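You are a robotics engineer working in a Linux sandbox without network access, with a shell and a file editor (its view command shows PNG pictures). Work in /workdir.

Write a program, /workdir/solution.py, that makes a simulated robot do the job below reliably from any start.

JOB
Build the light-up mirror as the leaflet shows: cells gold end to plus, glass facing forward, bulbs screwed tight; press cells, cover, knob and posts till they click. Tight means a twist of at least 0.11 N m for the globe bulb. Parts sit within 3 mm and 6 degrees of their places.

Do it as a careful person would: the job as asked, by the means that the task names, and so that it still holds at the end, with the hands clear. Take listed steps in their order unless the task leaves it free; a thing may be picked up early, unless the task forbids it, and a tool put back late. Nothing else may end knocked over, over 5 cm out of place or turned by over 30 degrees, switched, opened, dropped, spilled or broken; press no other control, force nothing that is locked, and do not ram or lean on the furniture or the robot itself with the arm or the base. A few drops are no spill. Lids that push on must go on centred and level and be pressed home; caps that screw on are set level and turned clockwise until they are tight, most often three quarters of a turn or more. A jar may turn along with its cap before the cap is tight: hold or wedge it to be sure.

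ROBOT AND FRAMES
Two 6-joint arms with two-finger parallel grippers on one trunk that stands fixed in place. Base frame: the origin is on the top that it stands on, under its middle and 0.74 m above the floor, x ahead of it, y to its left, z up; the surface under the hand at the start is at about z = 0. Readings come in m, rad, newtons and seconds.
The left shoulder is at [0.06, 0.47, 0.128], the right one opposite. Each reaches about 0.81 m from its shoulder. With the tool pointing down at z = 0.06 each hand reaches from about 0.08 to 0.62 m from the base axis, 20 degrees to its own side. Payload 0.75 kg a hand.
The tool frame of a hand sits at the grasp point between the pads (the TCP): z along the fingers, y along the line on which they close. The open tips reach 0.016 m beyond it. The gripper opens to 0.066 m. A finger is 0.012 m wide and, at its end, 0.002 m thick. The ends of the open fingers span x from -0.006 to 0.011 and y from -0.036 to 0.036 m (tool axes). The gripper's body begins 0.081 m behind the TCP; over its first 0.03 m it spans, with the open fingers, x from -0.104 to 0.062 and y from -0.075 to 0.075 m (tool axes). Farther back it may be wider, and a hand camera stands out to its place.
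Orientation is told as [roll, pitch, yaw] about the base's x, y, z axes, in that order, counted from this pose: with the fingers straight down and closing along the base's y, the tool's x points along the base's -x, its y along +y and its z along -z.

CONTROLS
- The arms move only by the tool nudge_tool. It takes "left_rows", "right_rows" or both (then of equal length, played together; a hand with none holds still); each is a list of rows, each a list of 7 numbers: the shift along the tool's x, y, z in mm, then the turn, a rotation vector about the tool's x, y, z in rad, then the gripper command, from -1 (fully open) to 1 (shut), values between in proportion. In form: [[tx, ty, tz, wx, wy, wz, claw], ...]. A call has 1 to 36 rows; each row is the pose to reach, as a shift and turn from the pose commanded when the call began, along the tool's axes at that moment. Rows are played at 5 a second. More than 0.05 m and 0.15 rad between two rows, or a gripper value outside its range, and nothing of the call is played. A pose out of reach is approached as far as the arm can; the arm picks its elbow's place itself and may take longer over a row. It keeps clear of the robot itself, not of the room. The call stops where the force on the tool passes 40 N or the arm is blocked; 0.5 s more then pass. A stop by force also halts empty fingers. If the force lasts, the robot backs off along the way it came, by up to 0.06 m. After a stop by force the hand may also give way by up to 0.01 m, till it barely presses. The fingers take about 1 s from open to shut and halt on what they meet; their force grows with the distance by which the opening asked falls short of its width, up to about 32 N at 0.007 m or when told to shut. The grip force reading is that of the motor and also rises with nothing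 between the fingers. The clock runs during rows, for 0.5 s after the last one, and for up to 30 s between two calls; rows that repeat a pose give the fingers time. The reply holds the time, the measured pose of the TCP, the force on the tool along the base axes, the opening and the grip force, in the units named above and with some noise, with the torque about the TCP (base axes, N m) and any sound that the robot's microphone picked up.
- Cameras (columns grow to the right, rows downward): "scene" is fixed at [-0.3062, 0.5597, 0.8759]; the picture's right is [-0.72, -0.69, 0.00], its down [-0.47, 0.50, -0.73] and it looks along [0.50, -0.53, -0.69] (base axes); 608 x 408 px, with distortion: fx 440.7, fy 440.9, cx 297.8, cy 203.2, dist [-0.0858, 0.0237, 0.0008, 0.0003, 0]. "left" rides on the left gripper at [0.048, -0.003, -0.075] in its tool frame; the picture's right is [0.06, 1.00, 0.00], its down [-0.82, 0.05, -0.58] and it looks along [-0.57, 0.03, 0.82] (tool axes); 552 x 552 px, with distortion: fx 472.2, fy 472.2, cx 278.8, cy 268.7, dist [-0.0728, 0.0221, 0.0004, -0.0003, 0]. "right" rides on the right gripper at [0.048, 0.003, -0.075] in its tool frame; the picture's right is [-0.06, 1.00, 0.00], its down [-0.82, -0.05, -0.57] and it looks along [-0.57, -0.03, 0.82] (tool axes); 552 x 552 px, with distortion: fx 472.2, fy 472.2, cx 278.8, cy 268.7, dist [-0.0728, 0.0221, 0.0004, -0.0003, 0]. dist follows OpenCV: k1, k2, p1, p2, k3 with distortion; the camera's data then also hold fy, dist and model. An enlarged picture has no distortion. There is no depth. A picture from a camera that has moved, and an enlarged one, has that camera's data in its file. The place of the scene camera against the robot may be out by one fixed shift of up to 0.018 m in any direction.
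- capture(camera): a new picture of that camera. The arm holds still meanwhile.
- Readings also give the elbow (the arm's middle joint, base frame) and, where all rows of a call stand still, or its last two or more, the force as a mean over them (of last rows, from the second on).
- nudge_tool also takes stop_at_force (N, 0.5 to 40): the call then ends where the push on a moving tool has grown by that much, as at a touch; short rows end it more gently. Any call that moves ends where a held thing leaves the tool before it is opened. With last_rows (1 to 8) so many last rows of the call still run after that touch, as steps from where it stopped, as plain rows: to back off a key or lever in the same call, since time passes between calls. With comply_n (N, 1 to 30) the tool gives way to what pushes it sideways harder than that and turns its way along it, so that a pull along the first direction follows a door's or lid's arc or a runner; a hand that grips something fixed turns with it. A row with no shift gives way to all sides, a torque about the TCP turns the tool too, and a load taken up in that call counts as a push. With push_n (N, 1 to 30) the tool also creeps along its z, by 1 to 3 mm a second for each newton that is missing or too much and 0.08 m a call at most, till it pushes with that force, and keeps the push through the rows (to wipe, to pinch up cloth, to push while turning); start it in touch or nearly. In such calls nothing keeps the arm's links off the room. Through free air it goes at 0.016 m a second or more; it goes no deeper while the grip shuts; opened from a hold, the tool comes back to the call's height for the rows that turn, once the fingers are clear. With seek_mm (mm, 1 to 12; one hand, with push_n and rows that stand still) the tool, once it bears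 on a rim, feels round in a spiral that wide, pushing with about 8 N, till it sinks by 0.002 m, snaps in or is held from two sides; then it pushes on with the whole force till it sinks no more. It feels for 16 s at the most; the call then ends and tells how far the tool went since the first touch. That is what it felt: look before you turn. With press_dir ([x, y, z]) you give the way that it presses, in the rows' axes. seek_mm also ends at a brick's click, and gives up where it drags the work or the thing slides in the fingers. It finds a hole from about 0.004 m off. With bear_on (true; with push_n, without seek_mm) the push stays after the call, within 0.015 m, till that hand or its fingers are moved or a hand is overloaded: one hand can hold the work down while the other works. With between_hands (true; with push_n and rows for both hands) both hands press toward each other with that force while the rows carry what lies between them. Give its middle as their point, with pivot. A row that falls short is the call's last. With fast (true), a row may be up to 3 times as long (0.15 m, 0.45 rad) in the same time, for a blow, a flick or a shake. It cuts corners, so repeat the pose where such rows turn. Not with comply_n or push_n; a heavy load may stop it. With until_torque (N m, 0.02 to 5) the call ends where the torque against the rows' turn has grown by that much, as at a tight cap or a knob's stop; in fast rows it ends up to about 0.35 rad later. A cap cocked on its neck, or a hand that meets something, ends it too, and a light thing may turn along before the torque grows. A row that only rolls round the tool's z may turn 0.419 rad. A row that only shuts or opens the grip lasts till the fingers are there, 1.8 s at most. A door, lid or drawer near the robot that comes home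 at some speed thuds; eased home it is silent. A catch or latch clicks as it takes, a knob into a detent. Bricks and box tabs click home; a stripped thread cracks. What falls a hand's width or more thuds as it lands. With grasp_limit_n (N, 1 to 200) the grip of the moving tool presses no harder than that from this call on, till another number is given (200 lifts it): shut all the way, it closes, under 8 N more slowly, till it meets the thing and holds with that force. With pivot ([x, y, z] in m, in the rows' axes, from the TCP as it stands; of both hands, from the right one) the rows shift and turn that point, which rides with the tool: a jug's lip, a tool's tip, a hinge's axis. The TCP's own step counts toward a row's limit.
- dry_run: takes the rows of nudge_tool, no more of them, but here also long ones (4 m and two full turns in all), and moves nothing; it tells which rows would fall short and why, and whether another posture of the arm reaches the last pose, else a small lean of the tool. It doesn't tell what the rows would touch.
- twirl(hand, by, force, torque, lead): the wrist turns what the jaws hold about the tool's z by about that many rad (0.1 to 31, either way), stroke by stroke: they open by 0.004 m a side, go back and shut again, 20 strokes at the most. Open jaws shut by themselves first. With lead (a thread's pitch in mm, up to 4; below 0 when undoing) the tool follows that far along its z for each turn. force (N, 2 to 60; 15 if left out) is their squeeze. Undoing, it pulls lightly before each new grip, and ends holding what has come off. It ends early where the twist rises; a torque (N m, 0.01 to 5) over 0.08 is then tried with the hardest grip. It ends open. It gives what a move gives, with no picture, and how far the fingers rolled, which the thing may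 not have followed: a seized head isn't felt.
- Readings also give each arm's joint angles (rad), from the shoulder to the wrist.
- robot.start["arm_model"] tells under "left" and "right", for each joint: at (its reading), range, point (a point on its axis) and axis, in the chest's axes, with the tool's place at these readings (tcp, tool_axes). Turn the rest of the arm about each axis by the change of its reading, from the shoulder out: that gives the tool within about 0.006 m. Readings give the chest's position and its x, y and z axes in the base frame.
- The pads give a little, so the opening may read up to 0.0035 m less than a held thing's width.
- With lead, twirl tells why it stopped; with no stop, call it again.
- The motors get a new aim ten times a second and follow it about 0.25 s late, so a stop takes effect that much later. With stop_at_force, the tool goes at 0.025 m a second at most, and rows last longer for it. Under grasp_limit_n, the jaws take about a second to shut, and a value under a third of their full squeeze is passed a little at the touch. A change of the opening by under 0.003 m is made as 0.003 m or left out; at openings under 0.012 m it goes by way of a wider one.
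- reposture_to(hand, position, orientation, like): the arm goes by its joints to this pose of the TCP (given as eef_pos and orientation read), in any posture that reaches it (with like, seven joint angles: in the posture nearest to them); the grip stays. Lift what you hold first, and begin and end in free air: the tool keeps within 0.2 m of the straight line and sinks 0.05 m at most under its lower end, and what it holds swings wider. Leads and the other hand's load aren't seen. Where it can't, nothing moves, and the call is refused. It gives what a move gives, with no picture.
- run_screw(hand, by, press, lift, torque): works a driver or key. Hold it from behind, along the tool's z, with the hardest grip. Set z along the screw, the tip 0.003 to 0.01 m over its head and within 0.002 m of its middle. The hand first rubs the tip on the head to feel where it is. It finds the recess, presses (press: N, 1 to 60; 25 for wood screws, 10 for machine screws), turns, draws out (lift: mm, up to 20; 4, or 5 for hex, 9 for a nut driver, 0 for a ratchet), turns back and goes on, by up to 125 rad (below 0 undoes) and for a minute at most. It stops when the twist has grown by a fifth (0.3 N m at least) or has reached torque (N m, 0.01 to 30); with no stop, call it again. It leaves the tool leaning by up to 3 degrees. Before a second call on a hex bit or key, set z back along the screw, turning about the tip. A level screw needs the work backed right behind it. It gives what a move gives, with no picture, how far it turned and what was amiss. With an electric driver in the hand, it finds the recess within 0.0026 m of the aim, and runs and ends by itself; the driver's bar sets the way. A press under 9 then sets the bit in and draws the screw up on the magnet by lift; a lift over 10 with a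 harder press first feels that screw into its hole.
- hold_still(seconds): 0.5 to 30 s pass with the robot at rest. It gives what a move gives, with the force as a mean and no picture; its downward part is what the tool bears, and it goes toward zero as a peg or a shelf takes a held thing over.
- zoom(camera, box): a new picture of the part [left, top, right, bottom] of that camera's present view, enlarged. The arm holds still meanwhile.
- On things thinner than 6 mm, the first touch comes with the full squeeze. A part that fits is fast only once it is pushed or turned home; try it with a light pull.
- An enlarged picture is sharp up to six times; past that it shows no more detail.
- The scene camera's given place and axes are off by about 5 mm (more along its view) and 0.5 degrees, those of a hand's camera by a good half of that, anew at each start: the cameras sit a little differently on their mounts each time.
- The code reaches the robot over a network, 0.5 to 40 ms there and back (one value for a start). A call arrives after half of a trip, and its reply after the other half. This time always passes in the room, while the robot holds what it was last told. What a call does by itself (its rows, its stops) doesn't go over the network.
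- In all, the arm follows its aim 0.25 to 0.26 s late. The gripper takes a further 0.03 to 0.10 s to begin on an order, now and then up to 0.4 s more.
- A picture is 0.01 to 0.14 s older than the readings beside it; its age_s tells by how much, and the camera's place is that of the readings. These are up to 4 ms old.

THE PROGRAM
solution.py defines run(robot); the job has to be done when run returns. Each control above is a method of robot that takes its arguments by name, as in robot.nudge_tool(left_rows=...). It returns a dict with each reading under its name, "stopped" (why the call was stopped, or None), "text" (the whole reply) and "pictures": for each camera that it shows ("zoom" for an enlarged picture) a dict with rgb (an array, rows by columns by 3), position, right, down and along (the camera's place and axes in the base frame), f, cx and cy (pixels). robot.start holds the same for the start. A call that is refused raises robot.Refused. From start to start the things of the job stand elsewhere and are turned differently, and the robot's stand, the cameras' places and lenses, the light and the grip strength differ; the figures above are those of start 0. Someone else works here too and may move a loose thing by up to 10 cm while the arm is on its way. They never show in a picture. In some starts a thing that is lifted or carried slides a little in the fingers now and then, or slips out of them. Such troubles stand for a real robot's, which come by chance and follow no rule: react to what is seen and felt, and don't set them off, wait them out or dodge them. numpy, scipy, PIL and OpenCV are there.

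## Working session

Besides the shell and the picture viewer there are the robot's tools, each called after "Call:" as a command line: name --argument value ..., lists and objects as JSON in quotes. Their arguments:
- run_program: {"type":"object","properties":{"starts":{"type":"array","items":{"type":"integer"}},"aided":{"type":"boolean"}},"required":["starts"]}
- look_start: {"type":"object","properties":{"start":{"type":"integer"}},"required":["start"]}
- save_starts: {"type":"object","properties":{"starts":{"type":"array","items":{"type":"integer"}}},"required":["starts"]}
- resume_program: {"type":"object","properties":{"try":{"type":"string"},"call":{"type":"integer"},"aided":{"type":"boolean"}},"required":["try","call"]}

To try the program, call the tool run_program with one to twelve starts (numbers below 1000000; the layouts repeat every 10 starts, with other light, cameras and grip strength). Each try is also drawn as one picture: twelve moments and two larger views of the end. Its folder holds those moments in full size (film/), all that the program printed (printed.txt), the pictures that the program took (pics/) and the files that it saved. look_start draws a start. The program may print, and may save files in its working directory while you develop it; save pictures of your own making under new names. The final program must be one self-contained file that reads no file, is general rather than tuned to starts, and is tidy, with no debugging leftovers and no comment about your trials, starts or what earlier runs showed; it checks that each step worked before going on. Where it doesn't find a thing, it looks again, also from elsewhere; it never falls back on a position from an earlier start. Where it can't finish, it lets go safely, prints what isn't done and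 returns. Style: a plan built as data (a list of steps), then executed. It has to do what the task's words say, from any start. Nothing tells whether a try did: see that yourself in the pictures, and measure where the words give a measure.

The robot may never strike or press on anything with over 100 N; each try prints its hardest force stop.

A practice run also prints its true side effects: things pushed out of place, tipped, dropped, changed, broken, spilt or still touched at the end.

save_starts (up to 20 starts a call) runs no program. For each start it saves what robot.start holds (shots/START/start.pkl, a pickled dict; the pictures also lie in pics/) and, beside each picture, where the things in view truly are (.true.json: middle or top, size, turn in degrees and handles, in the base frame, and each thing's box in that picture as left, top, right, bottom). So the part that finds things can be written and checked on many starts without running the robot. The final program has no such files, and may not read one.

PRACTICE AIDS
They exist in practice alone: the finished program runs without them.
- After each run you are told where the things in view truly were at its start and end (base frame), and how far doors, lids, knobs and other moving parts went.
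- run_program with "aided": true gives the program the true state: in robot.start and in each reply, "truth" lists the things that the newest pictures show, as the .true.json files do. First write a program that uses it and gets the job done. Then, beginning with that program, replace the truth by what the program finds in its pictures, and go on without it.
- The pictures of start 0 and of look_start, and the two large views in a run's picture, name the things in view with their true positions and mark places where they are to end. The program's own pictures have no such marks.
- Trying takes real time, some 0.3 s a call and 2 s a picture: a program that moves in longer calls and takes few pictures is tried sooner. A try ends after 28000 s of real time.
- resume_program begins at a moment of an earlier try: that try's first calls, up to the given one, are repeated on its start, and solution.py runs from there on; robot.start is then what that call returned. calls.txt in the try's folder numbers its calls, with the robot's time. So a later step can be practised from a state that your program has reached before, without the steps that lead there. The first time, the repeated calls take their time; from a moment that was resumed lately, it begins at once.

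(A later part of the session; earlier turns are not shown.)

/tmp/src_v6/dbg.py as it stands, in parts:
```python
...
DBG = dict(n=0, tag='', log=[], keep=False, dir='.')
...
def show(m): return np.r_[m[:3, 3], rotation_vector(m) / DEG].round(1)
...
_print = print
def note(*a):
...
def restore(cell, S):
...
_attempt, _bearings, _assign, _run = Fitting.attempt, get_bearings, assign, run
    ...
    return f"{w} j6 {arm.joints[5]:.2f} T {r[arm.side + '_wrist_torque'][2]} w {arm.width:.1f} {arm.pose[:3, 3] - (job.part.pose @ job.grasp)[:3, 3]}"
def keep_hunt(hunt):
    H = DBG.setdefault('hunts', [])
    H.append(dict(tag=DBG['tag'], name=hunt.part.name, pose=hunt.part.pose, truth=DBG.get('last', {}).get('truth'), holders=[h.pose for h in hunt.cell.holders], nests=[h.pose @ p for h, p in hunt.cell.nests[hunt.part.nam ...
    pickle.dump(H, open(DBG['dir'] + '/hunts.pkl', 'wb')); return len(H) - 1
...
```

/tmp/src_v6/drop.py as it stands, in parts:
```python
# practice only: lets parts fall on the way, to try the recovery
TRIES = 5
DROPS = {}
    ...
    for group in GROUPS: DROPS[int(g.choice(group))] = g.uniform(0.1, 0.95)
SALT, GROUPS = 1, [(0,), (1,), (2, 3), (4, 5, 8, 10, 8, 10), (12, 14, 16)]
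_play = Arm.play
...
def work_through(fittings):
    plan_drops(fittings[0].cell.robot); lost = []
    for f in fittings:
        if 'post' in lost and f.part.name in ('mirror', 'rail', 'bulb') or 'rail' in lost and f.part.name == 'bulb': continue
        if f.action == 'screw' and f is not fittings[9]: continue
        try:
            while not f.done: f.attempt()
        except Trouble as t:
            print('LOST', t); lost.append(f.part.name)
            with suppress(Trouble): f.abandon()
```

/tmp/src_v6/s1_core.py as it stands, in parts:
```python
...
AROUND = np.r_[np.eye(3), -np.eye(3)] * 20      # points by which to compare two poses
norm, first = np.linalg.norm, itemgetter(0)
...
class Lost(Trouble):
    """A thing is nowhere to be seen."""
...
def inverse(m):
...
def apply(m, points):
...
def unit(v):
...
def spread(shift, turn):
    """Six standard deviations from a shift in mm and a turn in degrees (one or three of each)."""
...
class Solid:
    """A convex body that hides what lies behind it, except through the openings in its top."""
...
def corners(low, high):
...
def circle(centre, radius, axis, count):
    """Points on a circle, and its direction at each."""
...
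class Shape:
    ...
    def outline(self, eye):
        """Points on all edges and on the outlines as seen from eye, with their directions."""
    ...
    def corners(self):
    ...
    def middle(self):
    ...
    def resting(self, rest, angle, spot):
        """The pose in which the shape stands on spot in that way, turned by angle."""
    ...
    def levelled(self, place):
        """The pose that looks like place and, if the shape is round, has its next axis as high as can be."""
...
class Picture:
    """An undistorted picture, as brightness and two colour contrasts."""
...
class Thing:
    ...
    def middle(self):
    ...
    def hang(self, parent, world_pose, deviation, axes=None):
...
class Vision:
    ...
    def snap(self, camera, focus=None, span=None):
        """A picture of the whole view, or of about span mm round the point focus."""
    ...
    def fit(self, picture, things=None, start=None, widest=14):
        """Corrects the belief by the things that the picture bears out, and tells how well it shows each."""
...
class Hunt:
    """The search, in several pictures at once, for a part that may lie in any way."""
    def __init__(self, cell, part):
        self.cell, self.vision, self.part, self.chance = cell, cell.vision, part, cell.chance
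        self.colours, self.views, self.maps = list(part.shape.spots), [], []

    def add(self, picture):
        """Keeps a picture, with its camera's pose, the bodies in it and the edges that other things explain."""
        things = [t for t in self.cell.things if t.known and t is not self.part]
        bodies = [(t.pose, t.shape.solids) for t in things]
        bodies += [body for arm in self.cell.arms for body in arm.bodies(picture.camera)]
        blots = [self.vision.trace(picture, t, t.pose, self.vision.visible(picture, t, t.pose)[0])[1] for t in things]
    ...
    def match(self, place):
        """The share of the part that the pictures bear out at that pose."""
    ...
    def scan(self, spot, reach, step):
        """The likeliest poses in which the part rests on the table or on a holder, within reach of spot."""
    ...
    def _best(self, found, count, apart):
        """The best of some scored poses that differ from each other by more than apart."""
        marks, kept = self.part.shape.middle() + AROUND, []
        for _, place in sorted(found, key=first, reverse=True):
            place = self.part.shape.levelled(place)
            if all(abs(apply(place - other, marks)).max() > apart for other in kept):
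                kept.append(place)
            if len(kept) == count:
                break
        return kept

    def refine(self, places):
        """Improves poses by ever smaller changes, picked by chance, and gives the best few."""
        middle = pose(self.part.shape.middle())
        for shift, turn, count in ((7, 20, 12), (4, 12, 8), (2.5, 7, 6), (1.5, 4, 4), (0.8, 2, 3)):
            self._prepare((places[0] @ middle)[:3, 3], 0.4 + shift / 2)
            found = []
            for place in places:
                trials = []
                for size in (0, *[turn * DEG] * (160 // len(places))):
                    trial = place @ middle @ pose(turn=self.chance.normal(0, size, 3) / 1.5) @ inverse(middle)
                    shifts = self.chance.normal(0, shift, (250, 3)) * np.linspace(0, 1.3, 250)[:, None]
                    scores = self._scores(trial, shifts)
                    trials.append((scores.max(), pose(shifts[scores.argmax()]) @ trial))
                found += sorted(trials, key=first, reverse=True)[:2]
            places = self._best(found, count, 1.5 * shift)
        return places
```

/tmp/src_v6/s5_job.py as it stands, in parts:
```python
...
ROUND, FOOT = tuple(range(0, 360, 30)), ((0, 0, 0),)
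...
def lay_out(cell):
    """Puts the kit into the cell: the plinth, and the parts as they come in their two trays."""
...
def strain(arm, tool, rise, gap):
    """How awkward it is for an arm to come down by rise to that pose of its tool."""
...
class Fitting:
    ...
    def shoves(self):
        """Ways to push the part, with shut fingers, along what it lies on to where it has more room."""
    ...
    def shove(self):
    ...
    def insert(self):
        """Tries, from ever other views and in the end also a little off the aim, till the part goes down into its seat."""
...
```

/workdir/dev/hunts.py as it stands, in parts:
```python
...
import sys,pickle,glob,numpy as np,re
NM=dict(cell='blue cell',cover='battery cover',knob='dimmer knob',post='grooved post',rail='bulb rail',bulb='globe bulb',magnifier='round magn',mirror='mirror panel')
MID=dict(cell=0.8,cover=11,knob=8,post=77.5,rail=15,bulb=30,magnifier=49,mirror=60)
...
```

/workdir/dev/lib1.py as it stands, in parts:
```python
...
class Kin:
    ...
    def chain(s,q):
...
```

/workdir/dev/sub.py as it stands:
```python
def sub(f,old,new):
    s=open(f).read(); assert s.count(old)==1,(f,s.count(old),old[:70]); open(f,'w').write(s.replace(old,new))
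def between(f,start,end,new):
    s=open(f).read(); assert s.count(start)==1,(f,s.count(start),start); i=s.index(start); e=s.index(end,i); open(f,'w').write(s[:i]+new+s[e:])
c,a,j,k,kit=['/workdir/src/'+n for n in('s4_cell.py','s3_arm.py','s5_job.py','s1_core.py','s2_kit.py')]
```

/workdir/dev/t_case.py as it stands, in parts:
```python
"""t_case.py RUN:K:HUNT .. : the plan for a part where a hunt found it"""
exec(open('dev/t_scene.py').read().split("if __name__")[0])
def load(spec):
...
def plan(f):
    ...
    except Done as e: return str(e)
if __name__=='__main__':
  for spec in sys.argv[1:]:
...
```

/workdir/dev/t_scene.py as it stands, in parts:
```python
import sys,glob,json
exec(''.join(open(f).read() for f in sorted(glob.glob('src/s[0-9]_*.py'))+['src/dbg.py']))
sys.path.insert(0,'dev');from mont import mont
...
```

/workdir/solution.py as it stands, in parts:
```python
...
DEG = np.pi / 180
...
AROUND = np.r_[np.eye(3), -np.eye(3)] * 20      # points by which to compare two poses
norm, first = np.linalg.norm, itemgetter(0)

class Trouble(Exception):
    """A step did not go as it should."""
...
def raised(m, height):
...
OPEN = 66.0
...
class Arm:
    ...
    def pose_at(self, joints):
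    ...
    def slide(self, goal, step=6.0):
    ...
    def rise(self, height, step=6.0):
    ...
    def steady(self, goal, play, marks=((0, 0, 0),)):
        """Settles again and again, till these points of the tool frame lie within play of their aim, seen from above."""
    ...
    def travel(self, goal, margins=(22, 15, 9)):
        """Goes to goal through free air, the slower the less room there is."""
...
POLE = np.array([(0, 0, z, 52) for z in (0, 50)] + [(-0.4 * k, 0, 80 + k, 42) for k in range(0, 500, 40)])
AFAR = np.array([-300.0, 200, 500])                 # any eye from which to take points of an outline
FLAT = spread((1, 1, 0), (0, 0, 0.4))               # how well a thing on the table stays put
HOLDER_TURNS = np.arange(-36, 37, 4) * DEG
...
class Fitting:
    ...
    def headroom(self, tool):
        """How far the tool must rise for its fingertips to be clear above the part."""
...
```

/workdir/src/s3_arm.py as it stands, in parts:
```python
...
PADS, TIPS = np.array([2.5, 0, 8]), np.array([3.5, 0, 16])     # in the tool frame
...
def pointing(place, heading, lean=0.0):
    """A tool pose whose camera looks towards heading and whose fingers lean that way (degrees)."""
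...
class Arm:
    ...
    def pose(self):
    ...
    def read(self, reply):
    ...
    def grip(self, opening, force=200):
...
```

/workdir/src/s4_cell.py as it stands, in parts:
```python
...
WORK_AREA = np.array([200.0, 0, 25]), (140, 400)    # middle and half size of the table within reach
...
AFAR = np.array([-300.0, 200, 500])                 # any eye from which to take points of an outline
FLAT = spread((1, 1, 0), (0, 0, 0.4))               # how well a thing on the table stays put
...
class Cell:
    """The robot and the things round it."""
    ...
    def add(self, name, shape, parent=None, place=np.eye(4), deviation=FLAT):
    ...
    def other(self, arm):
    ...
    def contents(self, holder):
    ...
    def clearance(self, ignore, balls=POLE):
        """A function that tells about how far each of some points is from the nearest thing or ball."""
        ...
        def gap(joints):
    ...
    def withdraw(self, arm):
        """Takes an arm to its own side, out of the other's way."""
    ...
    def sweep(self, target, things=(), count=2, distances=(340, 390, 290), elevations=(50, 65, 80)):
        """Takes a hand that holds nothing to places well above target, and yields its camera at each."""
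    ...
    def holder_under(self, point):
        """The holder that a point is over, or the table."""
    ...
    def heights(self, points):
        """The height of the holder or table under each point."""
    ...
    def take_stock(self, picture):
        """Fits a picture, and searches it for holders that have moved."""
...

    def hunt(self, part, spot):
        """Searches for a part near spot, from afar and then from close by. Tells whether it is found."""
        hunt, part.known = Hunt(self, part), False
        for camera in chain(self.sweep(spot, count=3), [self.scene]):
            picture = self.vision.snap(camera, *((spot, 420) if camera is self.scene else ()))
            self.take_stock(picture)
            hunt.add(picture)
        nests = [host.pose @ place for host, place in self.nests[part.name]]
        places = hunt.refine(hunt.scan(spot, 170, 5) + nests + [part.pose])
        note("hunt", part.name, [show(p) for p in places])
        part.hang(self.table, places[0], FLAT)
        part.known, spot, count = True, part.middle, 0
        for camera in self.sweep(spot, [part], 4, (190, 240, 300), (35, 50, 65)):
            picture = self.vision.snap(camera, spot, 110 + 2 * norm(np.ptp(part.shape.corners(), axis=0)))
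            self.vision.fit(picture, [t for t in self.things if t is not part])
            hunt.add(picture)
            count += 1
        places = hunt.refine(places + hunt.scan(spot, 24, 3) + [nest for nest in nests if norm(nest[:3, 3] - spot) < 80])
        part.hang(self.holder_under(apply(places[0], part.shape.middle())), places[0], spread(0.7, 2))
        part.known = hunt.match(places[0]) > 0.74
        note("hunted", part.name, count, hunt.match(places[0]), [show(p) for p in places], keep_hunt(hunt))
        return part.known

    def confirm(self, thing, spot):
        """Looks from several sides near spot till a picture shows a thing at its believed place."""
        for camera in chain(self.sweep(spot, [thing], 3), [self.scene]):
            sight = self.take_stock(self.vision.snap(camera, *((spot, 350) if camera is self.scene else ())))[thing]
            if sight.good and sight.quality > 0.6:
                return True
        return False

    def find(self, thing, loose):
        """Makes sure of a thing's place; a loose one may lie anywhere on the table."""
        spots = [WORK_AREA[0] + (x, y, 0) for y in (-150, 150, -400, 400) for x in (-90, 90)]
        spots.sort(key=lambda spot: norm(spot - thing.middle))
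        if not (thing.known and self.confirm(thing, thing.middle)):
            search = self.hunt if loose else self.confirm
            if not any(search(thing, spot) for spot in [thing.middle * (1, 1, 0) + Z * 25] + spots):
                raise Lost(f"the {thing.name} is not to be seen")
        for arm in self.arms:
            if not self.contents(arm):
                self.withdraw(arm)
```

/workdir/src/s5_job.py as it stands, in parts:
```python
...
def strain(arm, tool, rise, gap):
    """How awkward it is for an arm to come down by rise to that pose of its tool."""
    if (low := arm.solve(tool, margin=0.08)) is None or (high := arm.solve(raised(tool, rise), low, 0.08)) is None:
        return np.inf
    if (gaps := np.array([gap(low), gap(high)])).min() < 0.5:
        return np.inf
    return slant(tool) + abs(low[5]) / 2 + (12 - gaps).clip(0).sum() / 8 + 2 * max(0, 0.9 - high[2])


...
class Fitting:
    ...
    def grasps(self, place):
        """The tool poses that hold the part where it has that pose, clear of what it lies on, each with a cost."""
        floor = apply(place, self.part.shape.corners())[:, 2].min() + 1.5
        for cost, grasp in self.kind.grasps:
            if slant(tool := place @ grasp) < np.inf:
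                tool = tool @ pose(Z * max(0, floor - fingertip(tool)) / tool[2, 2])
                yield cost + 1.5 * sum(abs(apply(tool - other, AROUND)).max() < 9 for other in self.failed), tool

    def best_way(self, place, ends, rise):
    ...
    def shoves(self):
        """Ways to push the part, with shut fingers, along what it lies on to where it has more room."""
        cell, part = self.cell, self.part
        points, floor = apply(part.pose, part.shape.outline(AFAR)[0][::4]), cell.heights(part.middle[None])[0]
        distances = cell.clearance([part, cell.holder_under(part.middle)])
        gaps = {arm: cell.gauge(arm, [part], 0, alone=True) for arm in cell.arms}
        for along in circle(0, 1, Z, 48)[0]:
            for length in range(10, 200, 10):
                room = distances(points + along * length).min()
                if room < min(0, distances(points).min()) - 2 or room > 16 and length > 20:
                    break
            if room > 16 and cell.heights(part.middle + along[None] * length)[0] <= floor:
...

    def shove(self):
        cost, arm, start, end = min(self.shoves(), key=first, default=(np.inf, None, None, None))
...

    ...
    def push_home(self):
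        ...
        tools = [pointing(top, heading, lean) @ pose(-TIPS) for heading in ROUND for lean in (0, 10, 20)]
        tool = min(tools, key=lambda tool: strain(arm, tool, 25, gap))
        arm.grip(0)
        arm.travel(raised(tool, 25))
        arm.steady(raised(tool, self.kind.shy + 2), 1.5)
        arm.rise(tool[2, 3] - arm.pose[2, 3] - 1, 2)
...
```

View /workdir/m1.png

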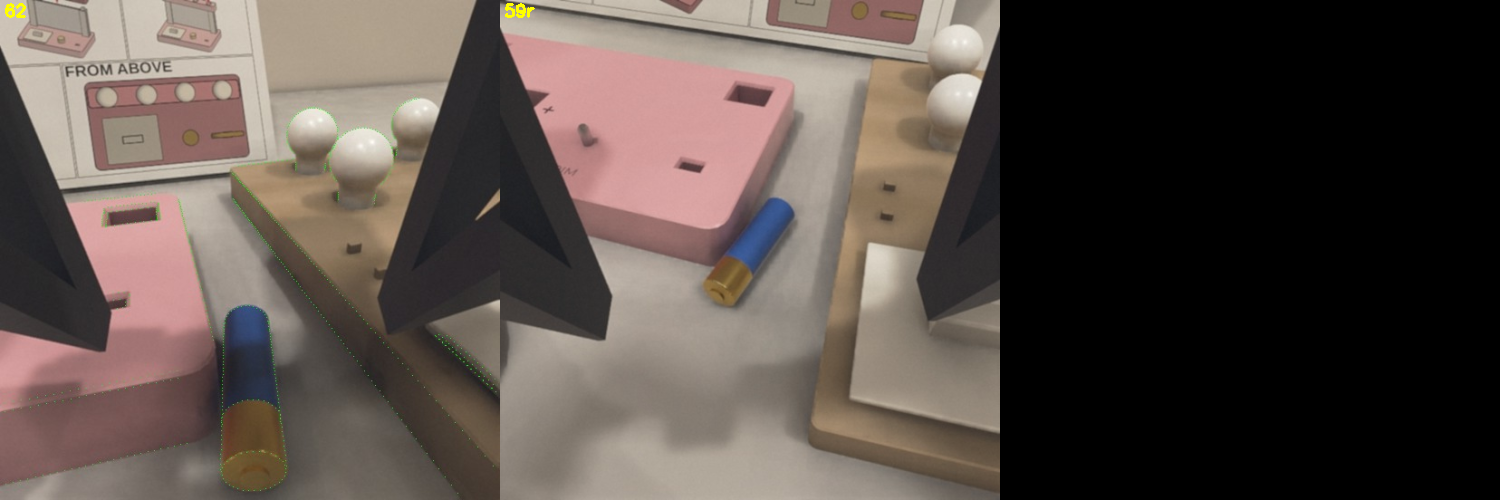

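```bash
cd /workdir; export OMP_NUM_THREADS=1 OPENBLAS_NUM_THREADS=1; cat > /tmp/e.py <<'EOF'
import sys; sys.path.insert(0,'dev')
from sub import *
sub(j,"if (gaps := np.array([gap(low), gap(high)])).min() < 0.5:","if (gaps := np.array([gap(low), gap(high)])).min() < -0.5:")
sub(j,"""        tool = min(tools, key=lambda tool: strain(arm, tool, 25, gap))
        arm.grip(0)
""","""        tool = min(tools, key=lambda tool: strain(arm, tool, 25, gap))
        self.cell.withdraw(self.cell.other(arm))
        arm.grip(0)
""")
sub(j,"""                yield cost + 1.5 * sum(abs(apply(tool - other, AROUND)).max() < 9 for other in self.failed), tool
""","""                failures = sum(abs(apply(tool - other, AROUND)).max() < 9 for other in self.failed)
                if failures < 2:
                    yield cost + 1.5 * failures, tool
""")
between(j,"        for along in circle(0, 1, Z, 48)[0]:","    def shove(self):","""        lengths = np.arange(0, 200, 10)
        for along in circle(0, 1, Z, 48)[0]:
            rooms = np.array([distances(points + along * length).min() for length in lengths])
            free = np.minimum.accumulate(rooms) > min(0, rooms[0]) - 2
            free &= (lengths > 20) & (rooms > 12) & (cell.heights(part.middle + np.outer(lengths, along)) <= floor)
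            costs = np.where(free, lengths / 40 + (30 - rooms).clip(0) / 4, np.inf)
            behind = part.middle + along * (((points - part.middle) @ along).min() - 12)
            behind[2] = max(floor + 3, part.middle[2] - 2)
            for arm, heading, lean in product(cell.arms, ROUND, (0, 25)) if free.any() else ():
                tool = pointing(behind, heading, lean) @ pose(-TIPS)
                path = [pose(along * share * (lengths[costs.argmin()] + 8)) @ tool for share in (0, 0.5, 1)]
                yield costs.min() + sum(strain(arm, stop, 40, gaps[arm]) for stop in path), arm, path[0], path[-1]

""")
sub(k,"""        self.colours, self.views, self.maps = list(part.shape.spots), [], []
""","""        self.colours, self.views, self.maps = list(part.shape.spots), [], []
        self.points = part.shape.outline(AFAR)[0][::3]

    @property
    def nests(self):
        return [host.pose @ place for host, place in self.cell.nests[self.part.name]]
""")
sub(k,'''        """The best of some scored poses that differ from each other by more than apart."""
        marks, kept = self.part.shape.middle() + AROUND, []
        for _, place in sorted(found, key=first, reverse=True):
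            place = self.part.shape.levelled(place)
            if all(abs(apply(place - other, marks)).max() > apart for other in kept):
                kept.append(place)
''','''        """The best of some scored poses that differ from each other by more than apart.
        Those that lie inside something, other than in a place made for the part, are left out."""
        marks, kept = self.part.shape.middle() + AROUND, []
        distances, hollows = self.cell.clearance([self.part]), np.vstack([apply(nest, self.points) for nest in self.nests])
        for _, place in sorted(found, key=first, reverse=True):
            place = self.part.shape.levelled(place)
            points = apply(place, self.points)
            sunk = points[np.minimum(distances(points), points[:, 2]) < -2 - apart / 2]
            if cdist(sunk, hollows).min(1).max(initial=0) < 14:
                kept += [place] if all(abs(apply(place - other, marks)).max() > apart for other in kept) else []
''')
sub(k,"""            places = self._best(found, count, 1.5 * shift)
""","""            places = self._best(found, count, 1.5 * shift) or places
""")
sub(c,"""        nests = [host.pose @ place for host, place in self.nests[part.name]]
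        places = hunt.refine(hunt.scan(spot, 170, 5) + nests + [part.pose])
""","""        places = hunt.refine(hunt.scan(spot, 170, 5) + hunt.nests + [part.pose])
""")
sub(c,"[nest for nest in nests if","[nest for nest in hunt.nests if")
EOF
python /tmp/e.py; cat > dev/t_hunt.py <<'EOF'
"""t_hunt.py RUN:K:HUNT .. : replays a hunt from its saved views"""
exec(open('dev/t_case.py').read().rsplit("if __name__",1)[0])
NM=dict(cell='blue cell',cover='battery cover',knob='dimmer knob',post='grooved post',rail='bulb rail',bulb='globe bulb',magnifier='round magn',mirror='mirror panel')
def view(v):
    p=Picture(SimpleNamespace(pose=v['pose']),dict(rgb=cv2.imdecode(v['jpg'],1),f=v['f'],cx=v['cx'],cy=v['cy']))
    return p,[(m,[Solid(c,o) for c,o in S]) for m,S in v['bodies']],v['blots']
def replay(spec):
    cell,f,h=load(spec); part=f.part; part.known=False
    for H,P in zip(cell.holders,h['holders']): H.hang(None,P,FLAT)
    hunt=Hunt(cell,part); V=[view(v) for v in h['views']]; n=next(i for i,v in enumerate(h['views']) if v['pose'][0,3]<-200 and v['pose'][2,3]>700)+1
    p=V[n-1][0]; ray=p.camera.pose[:3,:3]@np.r_[(p.size/2-p.centre)/p.focal,1]; spot=p.camera.pose[:3,3]+ray*(25-p.camera.pose[2,3])/ray[2]
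    t=time.time(); hunt.views=V[:n][-4:]; places=hunt.refine(hunt.scan(spot,170,5)+hunt.nests); first_=apply(places[0],part.shape.middle()); m1=hunt.match(places[0])
    hunt.views=V[-4:]; places=hunt.refine(places+hunt.scan(first_,24,3)+[x for x in hunt.nests if norm(x[:3,3]-first_)<80]); c=apply(places[0],part.shape.middle())
    T=[t_ for v in h['views'][::-1] for t_ in v['truth'] or [] if NM[part.name] in t_['name']]; tr=min(T,key=lambda t:norm(np.array(t['centre'])*1000-c),default=None)
    _print(spec,part.name,'coarse',first_.round(),'%.2f'%m1,'fine',c.round(),places[0][:3,1 if part.name=='cell' else 2].round(2),'%.2f'%hunt.match(places[0]),'truth',tr and ((np.array(tr['centre'])*1000).round().tolist(),tr['yaw'],tr['tilt']),int(time.time()-t),'s',flush=True)
    return hunt,places,V
if __name__=='__main__':
    for spec in sys.argv[1:]: replay(spec)
EOF
(python dev/t_hunt.py 029_start36:14:4 029_start36:14:6 029_start31:1:1 029_start31:2:5 029_start30:0:1 029_start31:4:7 > /tmp/a.txt 2>&1 &  python dev/t_hunt.py 029_start34:1:1 029_start31:0:0 029_start34:10:3 029_start37:5:4 029_start33:10:3 029_start37:3:3 > /tmp/b.txt 2>&1; wait); cat /tmp/a.txt /tmp/b.txt
```

```text
029_start36:14:4 bulb coarse [ 269. -250.   36.] 0.79 fine [ 268. -249.   35.] [-0.85  0.42  0.31] 0.72 truth ([268.0, -253.0, 35.0], -100.0, 74) 71 s
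029_start36:14:6 bulb coarse [165. -70.  45.] 0.58 fine [190. -66.  42.] [-0.96 -0.16  0.21] 0.61 truth ([187.0, -67.0, 43.0], 116.0, 75) 62 s
029_start31:1:1 cell coarse [155.  48.  26.] 0.67 fine [154.  48.  26.] [-0.58  0.72 -0.39] 0.79 truth ([152.0, 46.0, 27.0], -52.0, 117) 85 s
029_start31:2:5 cover coarse [ 52. -96.  10.] 0.60 fine [ 49. -88.  27.] [-0.25  0.13  0.96] 0.51 truth ([80.0, -94.0, 25.0], -82.0, 28) 121 s
029_start30:0:1 cell coarse [ 149. -286.   30.] 0.47 fine [ 149. -307.   35.] [-0.46 -0.86  0.22] 0.30 truth ([153.0, -283.0, 31.0], -90.0, 10) 73 s
029_start31:4:7 post coarse [ 274. -105.  102.] 0.34 fine [ 291. -104.   40.] [ 0.3 -0.9 -0.3] 0.30 truth ([303.0, 178.0, 41.0], 28.0, 66) 156 s
Traceback (most recent call last):
  File "/workdir/dev/t_hunt.py", line 18, in <module>
    for spec in sys.argv[1:]: replay(spec)
                              ~~~~~~^^^^^^
  File "/workdir/dev/t_hunt.py", line 10, in replay
    hunt=Hunt(cell,part); V=[view(v) for v in h['views']]; n=next(i for i,v in enumerate(h['views']) if v['pose'][0,3]<-200 and v['pose'][2,3]>700)+1
                                                             ~~~~^^^^^^^^^^^^^^^^^^^^^^^^^^^^^^^^^^^^^^^^^^^^^^^^^^^^^^^^^^^^^^^^^^^^^^^^^^^^^^^^^^
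StopIteration
```

```bash
cd /workdir; export OMP_NUM_THREADS=1 OPENBLAS_NUM_THREADS=1; cat > /tmp/e.py <<'EOF'
import sys; sys.path.insert(0,'dev')
from sub import *
sub('dev/t_hunt.py',"n=next(i for i,v in enumerate(h['views']) if v['pose'][0,3]<-200 and v['pose'][2,3]>700)+1","n=int(np.argmax([v['pose'][2,3] for v in h['views']]))+1")
sub('dev/t_hunt.py',"_print(spec,part.name,","_print(spec,part.name,spot.round(),")
between(c,"    def hunt(self, part, spot):","    def confirm(self","""    def hunt(self, part, spot):
        \"\"\"Searches for a part near spot, from afar and then from close by. Gives the best match and its pose.\"\"\"
        hunt, part.known = Hunt(self, part), False
        for camera in chain(self.sweep(spot, count=3), [self.scene]):
            picture = self.vision.snap(camera, *((spot, 420) if camera is self.scene else ()))
            self.take_stock(picture)
            hunt.add(picture)
        places = hunt.refine(hunt.scan(spot, 170, 5) + hunt.nests + [part.pose])
        note("hunt", part.name, hunt.match(places[0]), [show(p) for p in places])
        part.hang(self.table, places[0], FLAT)
        part.known, spot = True, part.middle
        for camera in self.sweep(spot, [part], 4, (190, 240, 300), (35, 50, 65)):
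            picture = self.vision.snap(camera, spot, 110 + 2 * norm(np.ptp(part.shape.corners(), axis=0)))
            self.vision.fit(picture, [t for t in self.things if t is not part])
            hunt.add(picture)
        places = hunt.refine(places + hunt.scan(spot, 24, 3) + [nest for nest in hunt.nests if norm(nest[:3, 3] - spot) < 80])
        note("hunted", part.name, 0, hunt.match(places[0]), [show(p) for p in places], keep_hunt(hunt, places[0]))
        return hunt.match(places[0]), places[0]

""")
s=open(c).read(); i=s.index("    def find(self, thing, loose):")
open(c,'w').write(s[:i]+'''    def find(self, thing, loose):
        """Makes sure of a thing's place; a loose one may lie anywhere on the table."""
        spots = [WORK_AREA[0] + (x, y, 0) for y in (-150, 150, -400, 400) for x in (-130, 110)]
        spots = sorted([thing.middle * (1, 1, 0) + Z * 25] + spots, key=lambda spot: norm((spot - thing.middle)[:2]))
        found = thing.known and self.confirm(thing, thing.middle)
        if not found and loose:
            results = []
            while spots and not any(match > 0.74 for match, _ in results):
                results.append(self.hunt(thing, spots.pop(0)))
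            match, place = max(results, key=first)
            thing.hang(self.holder_under(apply(place, thing.shape.middle())), place, spread(0.7, 2))
            found = thing.known = match > 0.55
        if not found and not any(self.confirm(thing, spot) for spot in spots):
            raise Lost(f"the {thing.name} is not to be seen")
        for arm in self.arms:
            if not self.contents(arm):
                self.withdraw(arm)
''')
sub('src/dbg.py',"def keep_hunt(hunt):","def keep_hunt(hunt, place):")
sub('src/dbg.py',"pose=hunt.part.pose, truth","pose=place, truth")
EOF
python /tmp/e.py
(python dev/t_hunt.py 029_start31:4:7 029_start37:5:4 029_start31:16:8 > /tmp/a.txt 2>&1 &  python dev/t_hunt.py 029_start34:1:1 029_start31:0:0 029_start34:10:3 029_start33:10:3 029_start37:3:3 > /tmp/b.txt 2>&1; wait); cat /tmp/a.txt /tmp/b.txt
```

```text
029_start31:4:7 post [312. 142.  25.] coarse [ 274. -105.  102.] 0.34 fine [ 291. -104.   40.] [ 0.3 -0.9 -0.3] 0.30 truth ([303.0, 178.0, 41.0], 28.0, 66) 149 s
029_start37:5:4 post [218. 108.  25.] coarse [171. 185.  67.] 0.69 fine [205. 180.  76.] [0.47 0.68 0.56] 0.31 truth ([172.0, 184.0, 67.0], -86.0, 41) 153 s
029_start31:16:8 magnifier [ 92. -19.  25.] coarse [ -80. -101.    5.] 0.42 fine [-103. -124.   11.] [ 0.3  -0.95 -0.05] 0.55 truth ([202.0, -70.0, 76.0], 103.0, 159) 109 s
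029_start34:1:1 cell [131.  57.  25.] coarse [162.  64.  22.] 0.45 fine [172.  60.  16.] [-0.03  1.   -0.08] 0.52 truth ([167.0, 62.0, 15.0], -90.0, 12) 80 s
029_start31:0:0 cell [170. -77.  25.] coarse [ 173. -141.   35.] 0.76 fine [ 173. -140.   34.] [0.   0.97 0.26] 0.82 truth ([169.0, -143.0, 34.0], -91.0, 19) 81 s
029_start34:10:3 bulb [216.   4.  25.] coarse [261. 126.  20.] 0.45 fine [296. 114.  14.] [ 0.73 -0.42  0.54] 0.42 truth ([221.0, 94.0, 194.0], -91.0, 0) 58 s
029_start33:10:3 bulb [206. -16.  25.] coarse [  83. -129.   14.] 0.63 fine [  83. -129.   13.] [-0.4   0.88  0.28] 0.84 truth ([84.0, -132.0, 13.0], -153.0, 75) 69 s
029_start37:3:3 knob [ 125. -108.   25.] coarse [ 214. -154.   13.] 0.68 fine [ 215. -154.   13.] [ 0.2   0.98 -0.05] 0.81 truth ([217.0, -155.0, 13.0], 170.0, 90) 81 s
```

```bash
cd /workdir; export OMP_NUM_THREADS=1 OPENBLAS_NUM_THREADS=1; cat > /tmp/e.py <<'EOF'
import sys; sys.path.insert(0,'dev')
from sub import *
between(k,"    def _best(self, found, count, apart):","    def refine(self",'''    def _best(self, found, count, apart):
        """The best of some scored poses that differ from each other by more than apart.
        Those that lie as deep inside something, other than in a place made for the part, are left out."""
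        shape, kept = self.part.shape, []
        distances, to_nests = self.cell.clearance([self.part]), [inverse(nest) for nest in self.nests]
        for _, place in sorted(found, key=first, reverse=True):
            place = shape.levelled(place)
            points = apply(place, self.points)
            sunk = points[np.minimum(distances(points), points[:, 2]) < -2 - 1.5 * apart]
            if (np.min([solid.gap(apply(m, sunk)) for m in to_nests for solid in shape.solids], 0) < 12).all():
                kept += [place] * all(abs(apply(place - other, shape.middle() + AROUND)).max() > apart for other in kept)
            if len(kept) == count:
                break
        return kept

''')
EOF
python /tmp/e.py
(python dev/t_hunt.py 029_start31:4:7 029_start36:14:4 029_start36:14:6 029_start31:1:4 > /tmp/a.txt 2>&1 &  python dev/t_hunt.py 029_start34:1:1 029_start34:1:1  029_start31:2:6 029_start31:1:3 029_start31:2:5 > /tmp/b.txt 2>&1; wait); cat /tmp/a.txt /tmp/b.txt
```

```text
029_start31:4:7 post [312. 142.  25.] coarse [365.  64.   6.] 0.51 fine [306. 173.  40.] [-0.45  0.88  0.17] 0.44 truth ([303.0, 178.0, 41.0], 28.0, 66) 163 s
029_start36:14:4 bulb [ 263. -214.   25.] coarse [ 269. -250.   36.] 0.79 fine [ 268. -250.   35.] [-0.84  0.44  0.31] 0.72 truth ([268.0, -253.0, 35.0], -100.0, 74) 70 s
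029_start36:14:6 bulb [223. -94.  25.] coarse [163. -61.  51.] 0.56 fine [187. -64.  41.] [-0.85 -0.39  0.34] 0.69 truth ([187.0, -67.0, 43.0], 116.0, 75) 67 s
029_start31:1:4 cell [152.  43.  25.] coarse [133.  35.  31.] 0.68 fine [133.  35.  31.] [-0.1   0.79 -0.6 ] 0.78 truth ([130.0, 33.0, 32.0], -83.0, 42) 84 s
029_start34:1:1 cell [131.  57.  25.] coarse [133.  36.  36.] 0.62 fine [130.  32.  31.] [ 0.    0.82 -0.57] 0.79 truth ([127.0, 34.0, 32.0], -90.0, 37) 86 s
029_start34:1:1 cell [131.  57.  25.] coarse [133.  36.  36.] 0.62 fine [130.  32.  31.] [ 0.    0.82 -0.57] 0.79 truth ([127.0, 34.0, 32.0], -90.0, 37) 84 s
029_start31:2:6 cover [ 8. -6. 25.] coarse [  76. -187.   40.] 0.36 fine [  71. -135.   52.] [-0.25  0.61  0.76] 0.48 truth ([80.0, -94.0, 25.0], -82.0, 28) 115 s
029_start31:1:3 cell [154.  45.  25.] coarse [154.  45.  27.] 0.65 fine [153.  44.  26.] [-0.71  0.58 -0.39] 0.79 truth ([151.0, 42.0, 27.0], -41.0, 80) 84 s
029_start31:2:5 cover [122. -42.  25.] coarse [ 81. -94.  19.] 0.74 fine [ 84. -93.  26.] [-0.44 -0.07  0.89] 0.87 truth ([80.0, -94.0, 25.0], -82.0, 28) 108 s
```

```bash
cd /workdir; export OMP_NUM_THREADS=1 OPENBLAS_NUM_THREADS=1; cat > dev/t_gap.py <<'EOF'
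"""t_gap.py RUN N K.. : plans for parts that lie on the table in and near the gap, following shoves through"""
exec(open('dev/t_case.py').read().rsplit("if __name__",1)[0])
d=glob.glob(f'runs/{sys.argv[1]}*')[0]; SS=pickle.load(open(d+'/states.pkl','rb'))
for k in map(int,sys.argv[3:]):
    S=SS[k]; st=dict(S['start']); st['pictures']={a:{**p,'rgb':np.zeros(p['rgb'],np.uint8)} for a,p in st['pictures'].items()}
    cell=Cell(SimpleNamespace(start=st)); lay_out(cell); F=_assign(cell); restore(cell,S); f=F[k]; part=f.part; g=np.random.default_rng(k); res=[]
    while len(res)<int(sys.argv[2]):
        spot=np.r_[g.uniform(60,240),g.uniform(-175,-100),0]; r=g.integers(len(part.shape.rests))
        place=part.shape.levelled(part.shape.resting(part.shape.rests[r],g.uniform(0,7),spot))
        if cell.clearance([part])(apply(place,part.shape.outline(AFAR)[0])).min()<0: continue
        part.hang(cell.table,place,FLAT); out=[]
        for _ in range(3):
            out.append(plan(f))
            if 'S' not in out[-1]: break
            _,_,a_,b_=min(f.shoves(),key=first); v=(b_-a_)[:3,3]; part.hang(cell.table,pose(v-unit(v)*8)@part.pose,FLAT)
        res.append('>'.join(out)+(f'(r{r} {spot[0]:.0f},{spot[1]:.0f})' if 'NONE' in out[-1] or len(out)>1 else ''))
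    _print(k,part.name,' '.join(res),flush=True)
EOF
(python dev/t_gap.py 027_start50 14 0 3 > /tmp/a.txt 2>&1 &  python dev/t_gap.py 027_start55 14 1 3 > /tmp/b.txt 2>&1; wait); cat /tmp/a.txt /tmp/b.txt
```

```text
0 cell D2 D7 D2 S13>D3(r0 87,-102) NONE(r0 208,-139) D5 D4 NONE(r0 77,-132) S8>D3(r0 74,-134) D2 NONE(r0 90,-114) S10>D2(r0 127,-140) D8 S10>D2(r0 155,-140)
3 knob D5 gS4>R8(r1 65,-122) gS5>gS3>gS5(r1 92,-119) D3 NONE(r2 201,-139) gS3>D8(r2 74,-110) S5>D3(r0 84,-128) S7>D3(r0 96,-130) D2 D4 gS12>S8>R11(r1 92,-109) D4 R9 gS4>D7(r2 80,-125)
1 cell D3 D5 D3 D2 D1 D3 S9>D2(r0 122,-134) D3 D5 S9>D2(r0 234,-145) D4 S8>D2(r0 195,-142) D4 S4>D2(r0 66,-161)
3 knob D2 gS1>gS2>S2(r2 77,-143) D3 D3 D2 D3 D4 R11 gS6>gS3>gS4(r1 173,-153) S6>gS3>gS4(r1 131,-139) D3 D9 gS5>R7(r1 95,-159) R9
```

```bash
cd /workdir; ls /tmp/bash_jobs.*/ | wc -l; ps aux | grep python | grep -v grep | head; sed -n '/def shoves/,/def headroom/p' src/s5_job.py; sed -n '/def hunt/,$p' src/s4_cell.py
```

```text
1
    def shoves(self):
        """Ways to push the part, with shut fingers, along what it lies on to where it has more room."""
        cell, part = self.cell, self.part
        points, floor = apply(part.pose, part.shape.outline(AFAR)[0][::4]), cell.heights(part.middle[None])[0]
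        distances = cell.clearance([part, cell.holder_under(part.middle)])
        gaps = {arm: cell.gauge(arm, [part], 0, alone=True) for arm in cell.arms}
        lengths = np.arange(0, 200, 10)
        for along in circle(0, 1, Z, 48)[0]:
            rooms = np.array([distances(points + along * length).min() for length in lengths])
            free = np.minimum.accumulate(rooms) > min(0, rooms[0]) - 2
            free &= (lengths > 20) & (rooms > 12) & (cell.heights(part.middle + np.outer(lengths, along)) <= floor)
            costs = np.where(free, lengths / 40 + (30 - rooms).clip(0) / 4, np.inf)
            behind = part.middle + along * (((points - part.middle) @ along).min() - 12)
            behind[2] = max(floor + 3, part.middle[2] - 2)
            for arm, heading, lean in product(cell.arms, ROUND, (0, 25)) if free.any() else ():
                tool = pointing(behind, heading, lean) @ pose(-TIPS)
                path = [pose(along * share * (lengths[costs.argmin()] + 8)) @ tool for share in (0, 0.5, 1)]
                yield costs.min() + sum(strain(arm, stop, 40, gaps[arm]) for stop in path), arm, path[0], path[-1]

    def shove(self):
        cost, arm, start, end = min(self.shoves(), key=first, default=(np.inf, None, None, None))
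        if cost == np.inf:
            raise Trouble("no grasp is within reach")
        note("shove", cost, arm.side, show(start), show(end))
        self.cell.withdraw(self.cell.other(arm))
        arm.grip(0)
        arm.travel(raised(start, 50))
        arm.steady(raised(start, 36), 1.5)
        arm.rise(start[2, 3] - arm.pose[2, 3], 4)
        self.part.known = False
        arm.slide(end @ inverse(start) @ arm.pose_at(arm.aim), 3)
        arm.rise(50)
        arm.grip(OPEN)

    def headroom(self, tool):
    def hunt(self, part, spot):
        """Searches for a part near spot, from afar and then from close by. Gives the best match and its pose."""
        hunt, part.known = Hunt(self, part), False
        for camera in chain(self.sweep(spot, count=3), [self.scene]):
            picture = self.vision.snap(camera, *((spot, 420) if camera is self.scene else ()))
            self.take_stock(picture)
            hunt.add(picture)
        places = hunt.refine(hunt.scan(spot, 170, 5) + hunt.nests + [part.pose])
        note("hunt", part.name, hunt.match(places[0]), [show(p) for p in places])
        part.hang(self.table, places[0], FLAT)
        part.known, spot = True, part.middle
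        for camera in self.sweep(spot, [part], 4, (190, 240, 300), (35, 50, 65)):
            picture = self.vision.snap(camera, spot, 110 + 2 * norm(np.ptp(part.shape.corners(), axis=0)))
            self.vision.fit(picture, [t for t in self.things if t is not part])
            hunt.add(picture)
        places = hunt.refine(places + hunt.scan(spot, 24, 3) + [nest for nest in hunt.nests if norm(nest[:3, 3] - spot) < 80])
        note("hunted", part.name, 0, hunt.match(places[0]), [show(p) for p in places], keep_hunt(hunt, places[0]))
        return hunt.match(places[0]), places[0]

    def confirm(self, thing, spot):
        """Looks from several sides near spot till a picture shows a thing at its believed place."""
        for camera in chain(self.sweep(spot, [thing], 3), [self.scene]):
            sight = self.take_stock(self.vision.snap(camera, *((spot, 350) if camera is self.scene else ())))[thing]
            if sight.good and sight.quality > 0.6:
                return True
        return False

    def find(self, thing, loose):
        """Makes sure of a thing's place; a loose one may lie anywhere on the table."""
        spots = [WORK_AREA[0] + (x, y, 0) for y in (-150, 150, -400, 400) for x in (-130, 110)]
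        spots = sorted([thing.middle * (1, 1, 0) + Z * 25] + spots, key=lambda spot: norm((spot - thing.middle)[:2]))
        found = thing.known and self.confirm(thing, thing.middle)
        if not found and loose:
            results = []
            while spots and not any(match > 0.74 for match, _ in results):
                results.append(self.hunt(thing, spots.pop(0)))
            match, place = max(results, key=first)
            thing.hang(self.holder_under(apply(place, thing.shape.middle())), place, spread(0.7, 2))
            found = thing.known = match > 0.55
        if not found and not any(self.confirm(thing, spot) for spot in spots):
            raise Lost(f"the {thing.name} is not to be seen")
        for arm in self.arms:
            if not self.contents(arm):
                self.withdraw(arm)
```

```bash
cd /workdir; export OMP_NUM_THREADS=1 OPENBLAS_NUM_THREADS=1; cat > /tmp/e.py <<'EOF'
import sys; sys.path.insert(0,'dev')
from sub import *
between(j,"    def shove(self):","    def headroom(self",'''    def shove(self):
        cost, arm, start, end = min(self.shoves(), key=first, default=(np.inf, None, None, None))
        if cost == np.inf:
            raise Trouble("no grasp is within reach")
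        note("shove", cost, arm.side, show(start), show(end))
        self.arm, motion = arm, end @ inverse(start)
        self.cell.withdraw(self.cell.other(arm))
        arm.grip(0)
        arm.travel(raised(start, 50))
        arm.steady(raised(start, 36), 1.5)
        arm.rise(start[2, 3] - arm.pose[2, 3], 4)
        self.part.known = False
        arm.slide(motion @ arm.pose_at(arm.aim), 3)
        self.part.hang(self.part.parent, motion @ self.part.pose, FLAT)
        arm.rise(50)
        arm.grip(OPEN)

''')
sub(c,"AFAR = np.array([-300.0, 200, 500])                 # any eye from which to take points of an outline\n","")
sub(k,"norm, first =","AFAR = np.array([-300.0, 200, 500])             # any eye from which to take points of an outline\nnorm, first =")
sub('src/drop.py',"SALT, GROUPS = 1, [(0,), (1,), (2, 3), (4, 5, 8, 10, 8, 10), (12, 14, 16)]","SALT, GROUPS = 2, [(0,), (1,), (2,), (3,)]")
sub('src/drop.py',"TRIES = 5","TRIES = 7")
sub('src/drop.py',"""    for f in fittings:
        if 'post'""","""    g = DBG['rng']; shifts = {int(g.integers(1, 4)): 1, int(g.integers(0, 5)): 0, 4: 2}; _print('shifts', shifts)
    for k, f in enumerate(fittings[:5]):
        if k in shifts:
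            h = f.cell.holders[shifts[k]]; a = g.uniform(0, 7); d = g.uniform(20, 100) * np.array([np.cos(a), np.sin(a) * 0.5, 0])
            h.link.anchor = h.link.anchor @ pose(d, Z * g.uniform(-15, 15) * DEG); note('SHIFT', h.name, d); _print('SHIFT', k, h.name, d.round())
        if 'post'""")
EOF
python /tmp/e.py; sed -n '/^def work_through/,$p' src/drop.py; python dev/t_fake.py 1 12 2>&1 | tail -3; sh build.sh; awk 'length>128{print FILENAME": "FNR": "length}' solution.py | wc -l; wc -l solution.py; sh build.sh src/dbg.py src/drop.py; rm -rf /tmp/src_v7; cp -r src /tmp/src_v7
```

```text
def work_through(fittings):
    plan_drops(fittings[0].cell.robot); lost = []
    g = DBG['rng']; shifts = {int(g.integers(1, 4)): 1, int(g.integers(0, 5)): 0, 4: 2}; _print('shifts', shifts)
    for k, f in enumerate(fittings[:5]):
        if k in shifts:
            h = f.cell.holders[shifts[k]]; a = g.uniform(0, 7); d = g.uniform(20, 100) * np.array([np.cos(a), np.sin(a) * 0.5, 0])
            h.link.anchor = h.link.anchor @ pose(d, Z * g.uniform(-15, 15) * DEG); note('SHIFT', h.name, d); _print('SHIFT', k, h.name, d.round())
        if 'post' in lost and f.part.name in ('mirror', 'rail', 'bulb') or 'rail' in lost and f.part.name == 'bulb': continue
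        if f.action == 'screw' and f is not fittings[9]: continue
        try:
            while not f.done: f.attempt()
        except Trouble as t:
            print('LOST', t); lost.append(f.part.name)
            with suppress(Trouble): f.abandon()
the mirror is built
real 20 pics 0
12 892.3 ['right 0/0', 'right 0/0', 'right 0/0', 'right 0/0', 'left 18/18', 'left 0/0', 'left 10/10', 'left 0/0', 'right 26/26', 'right 10/10', 'right 0/0', 'right 0/0', 'left 15/15']
9
2139 solution.py
```

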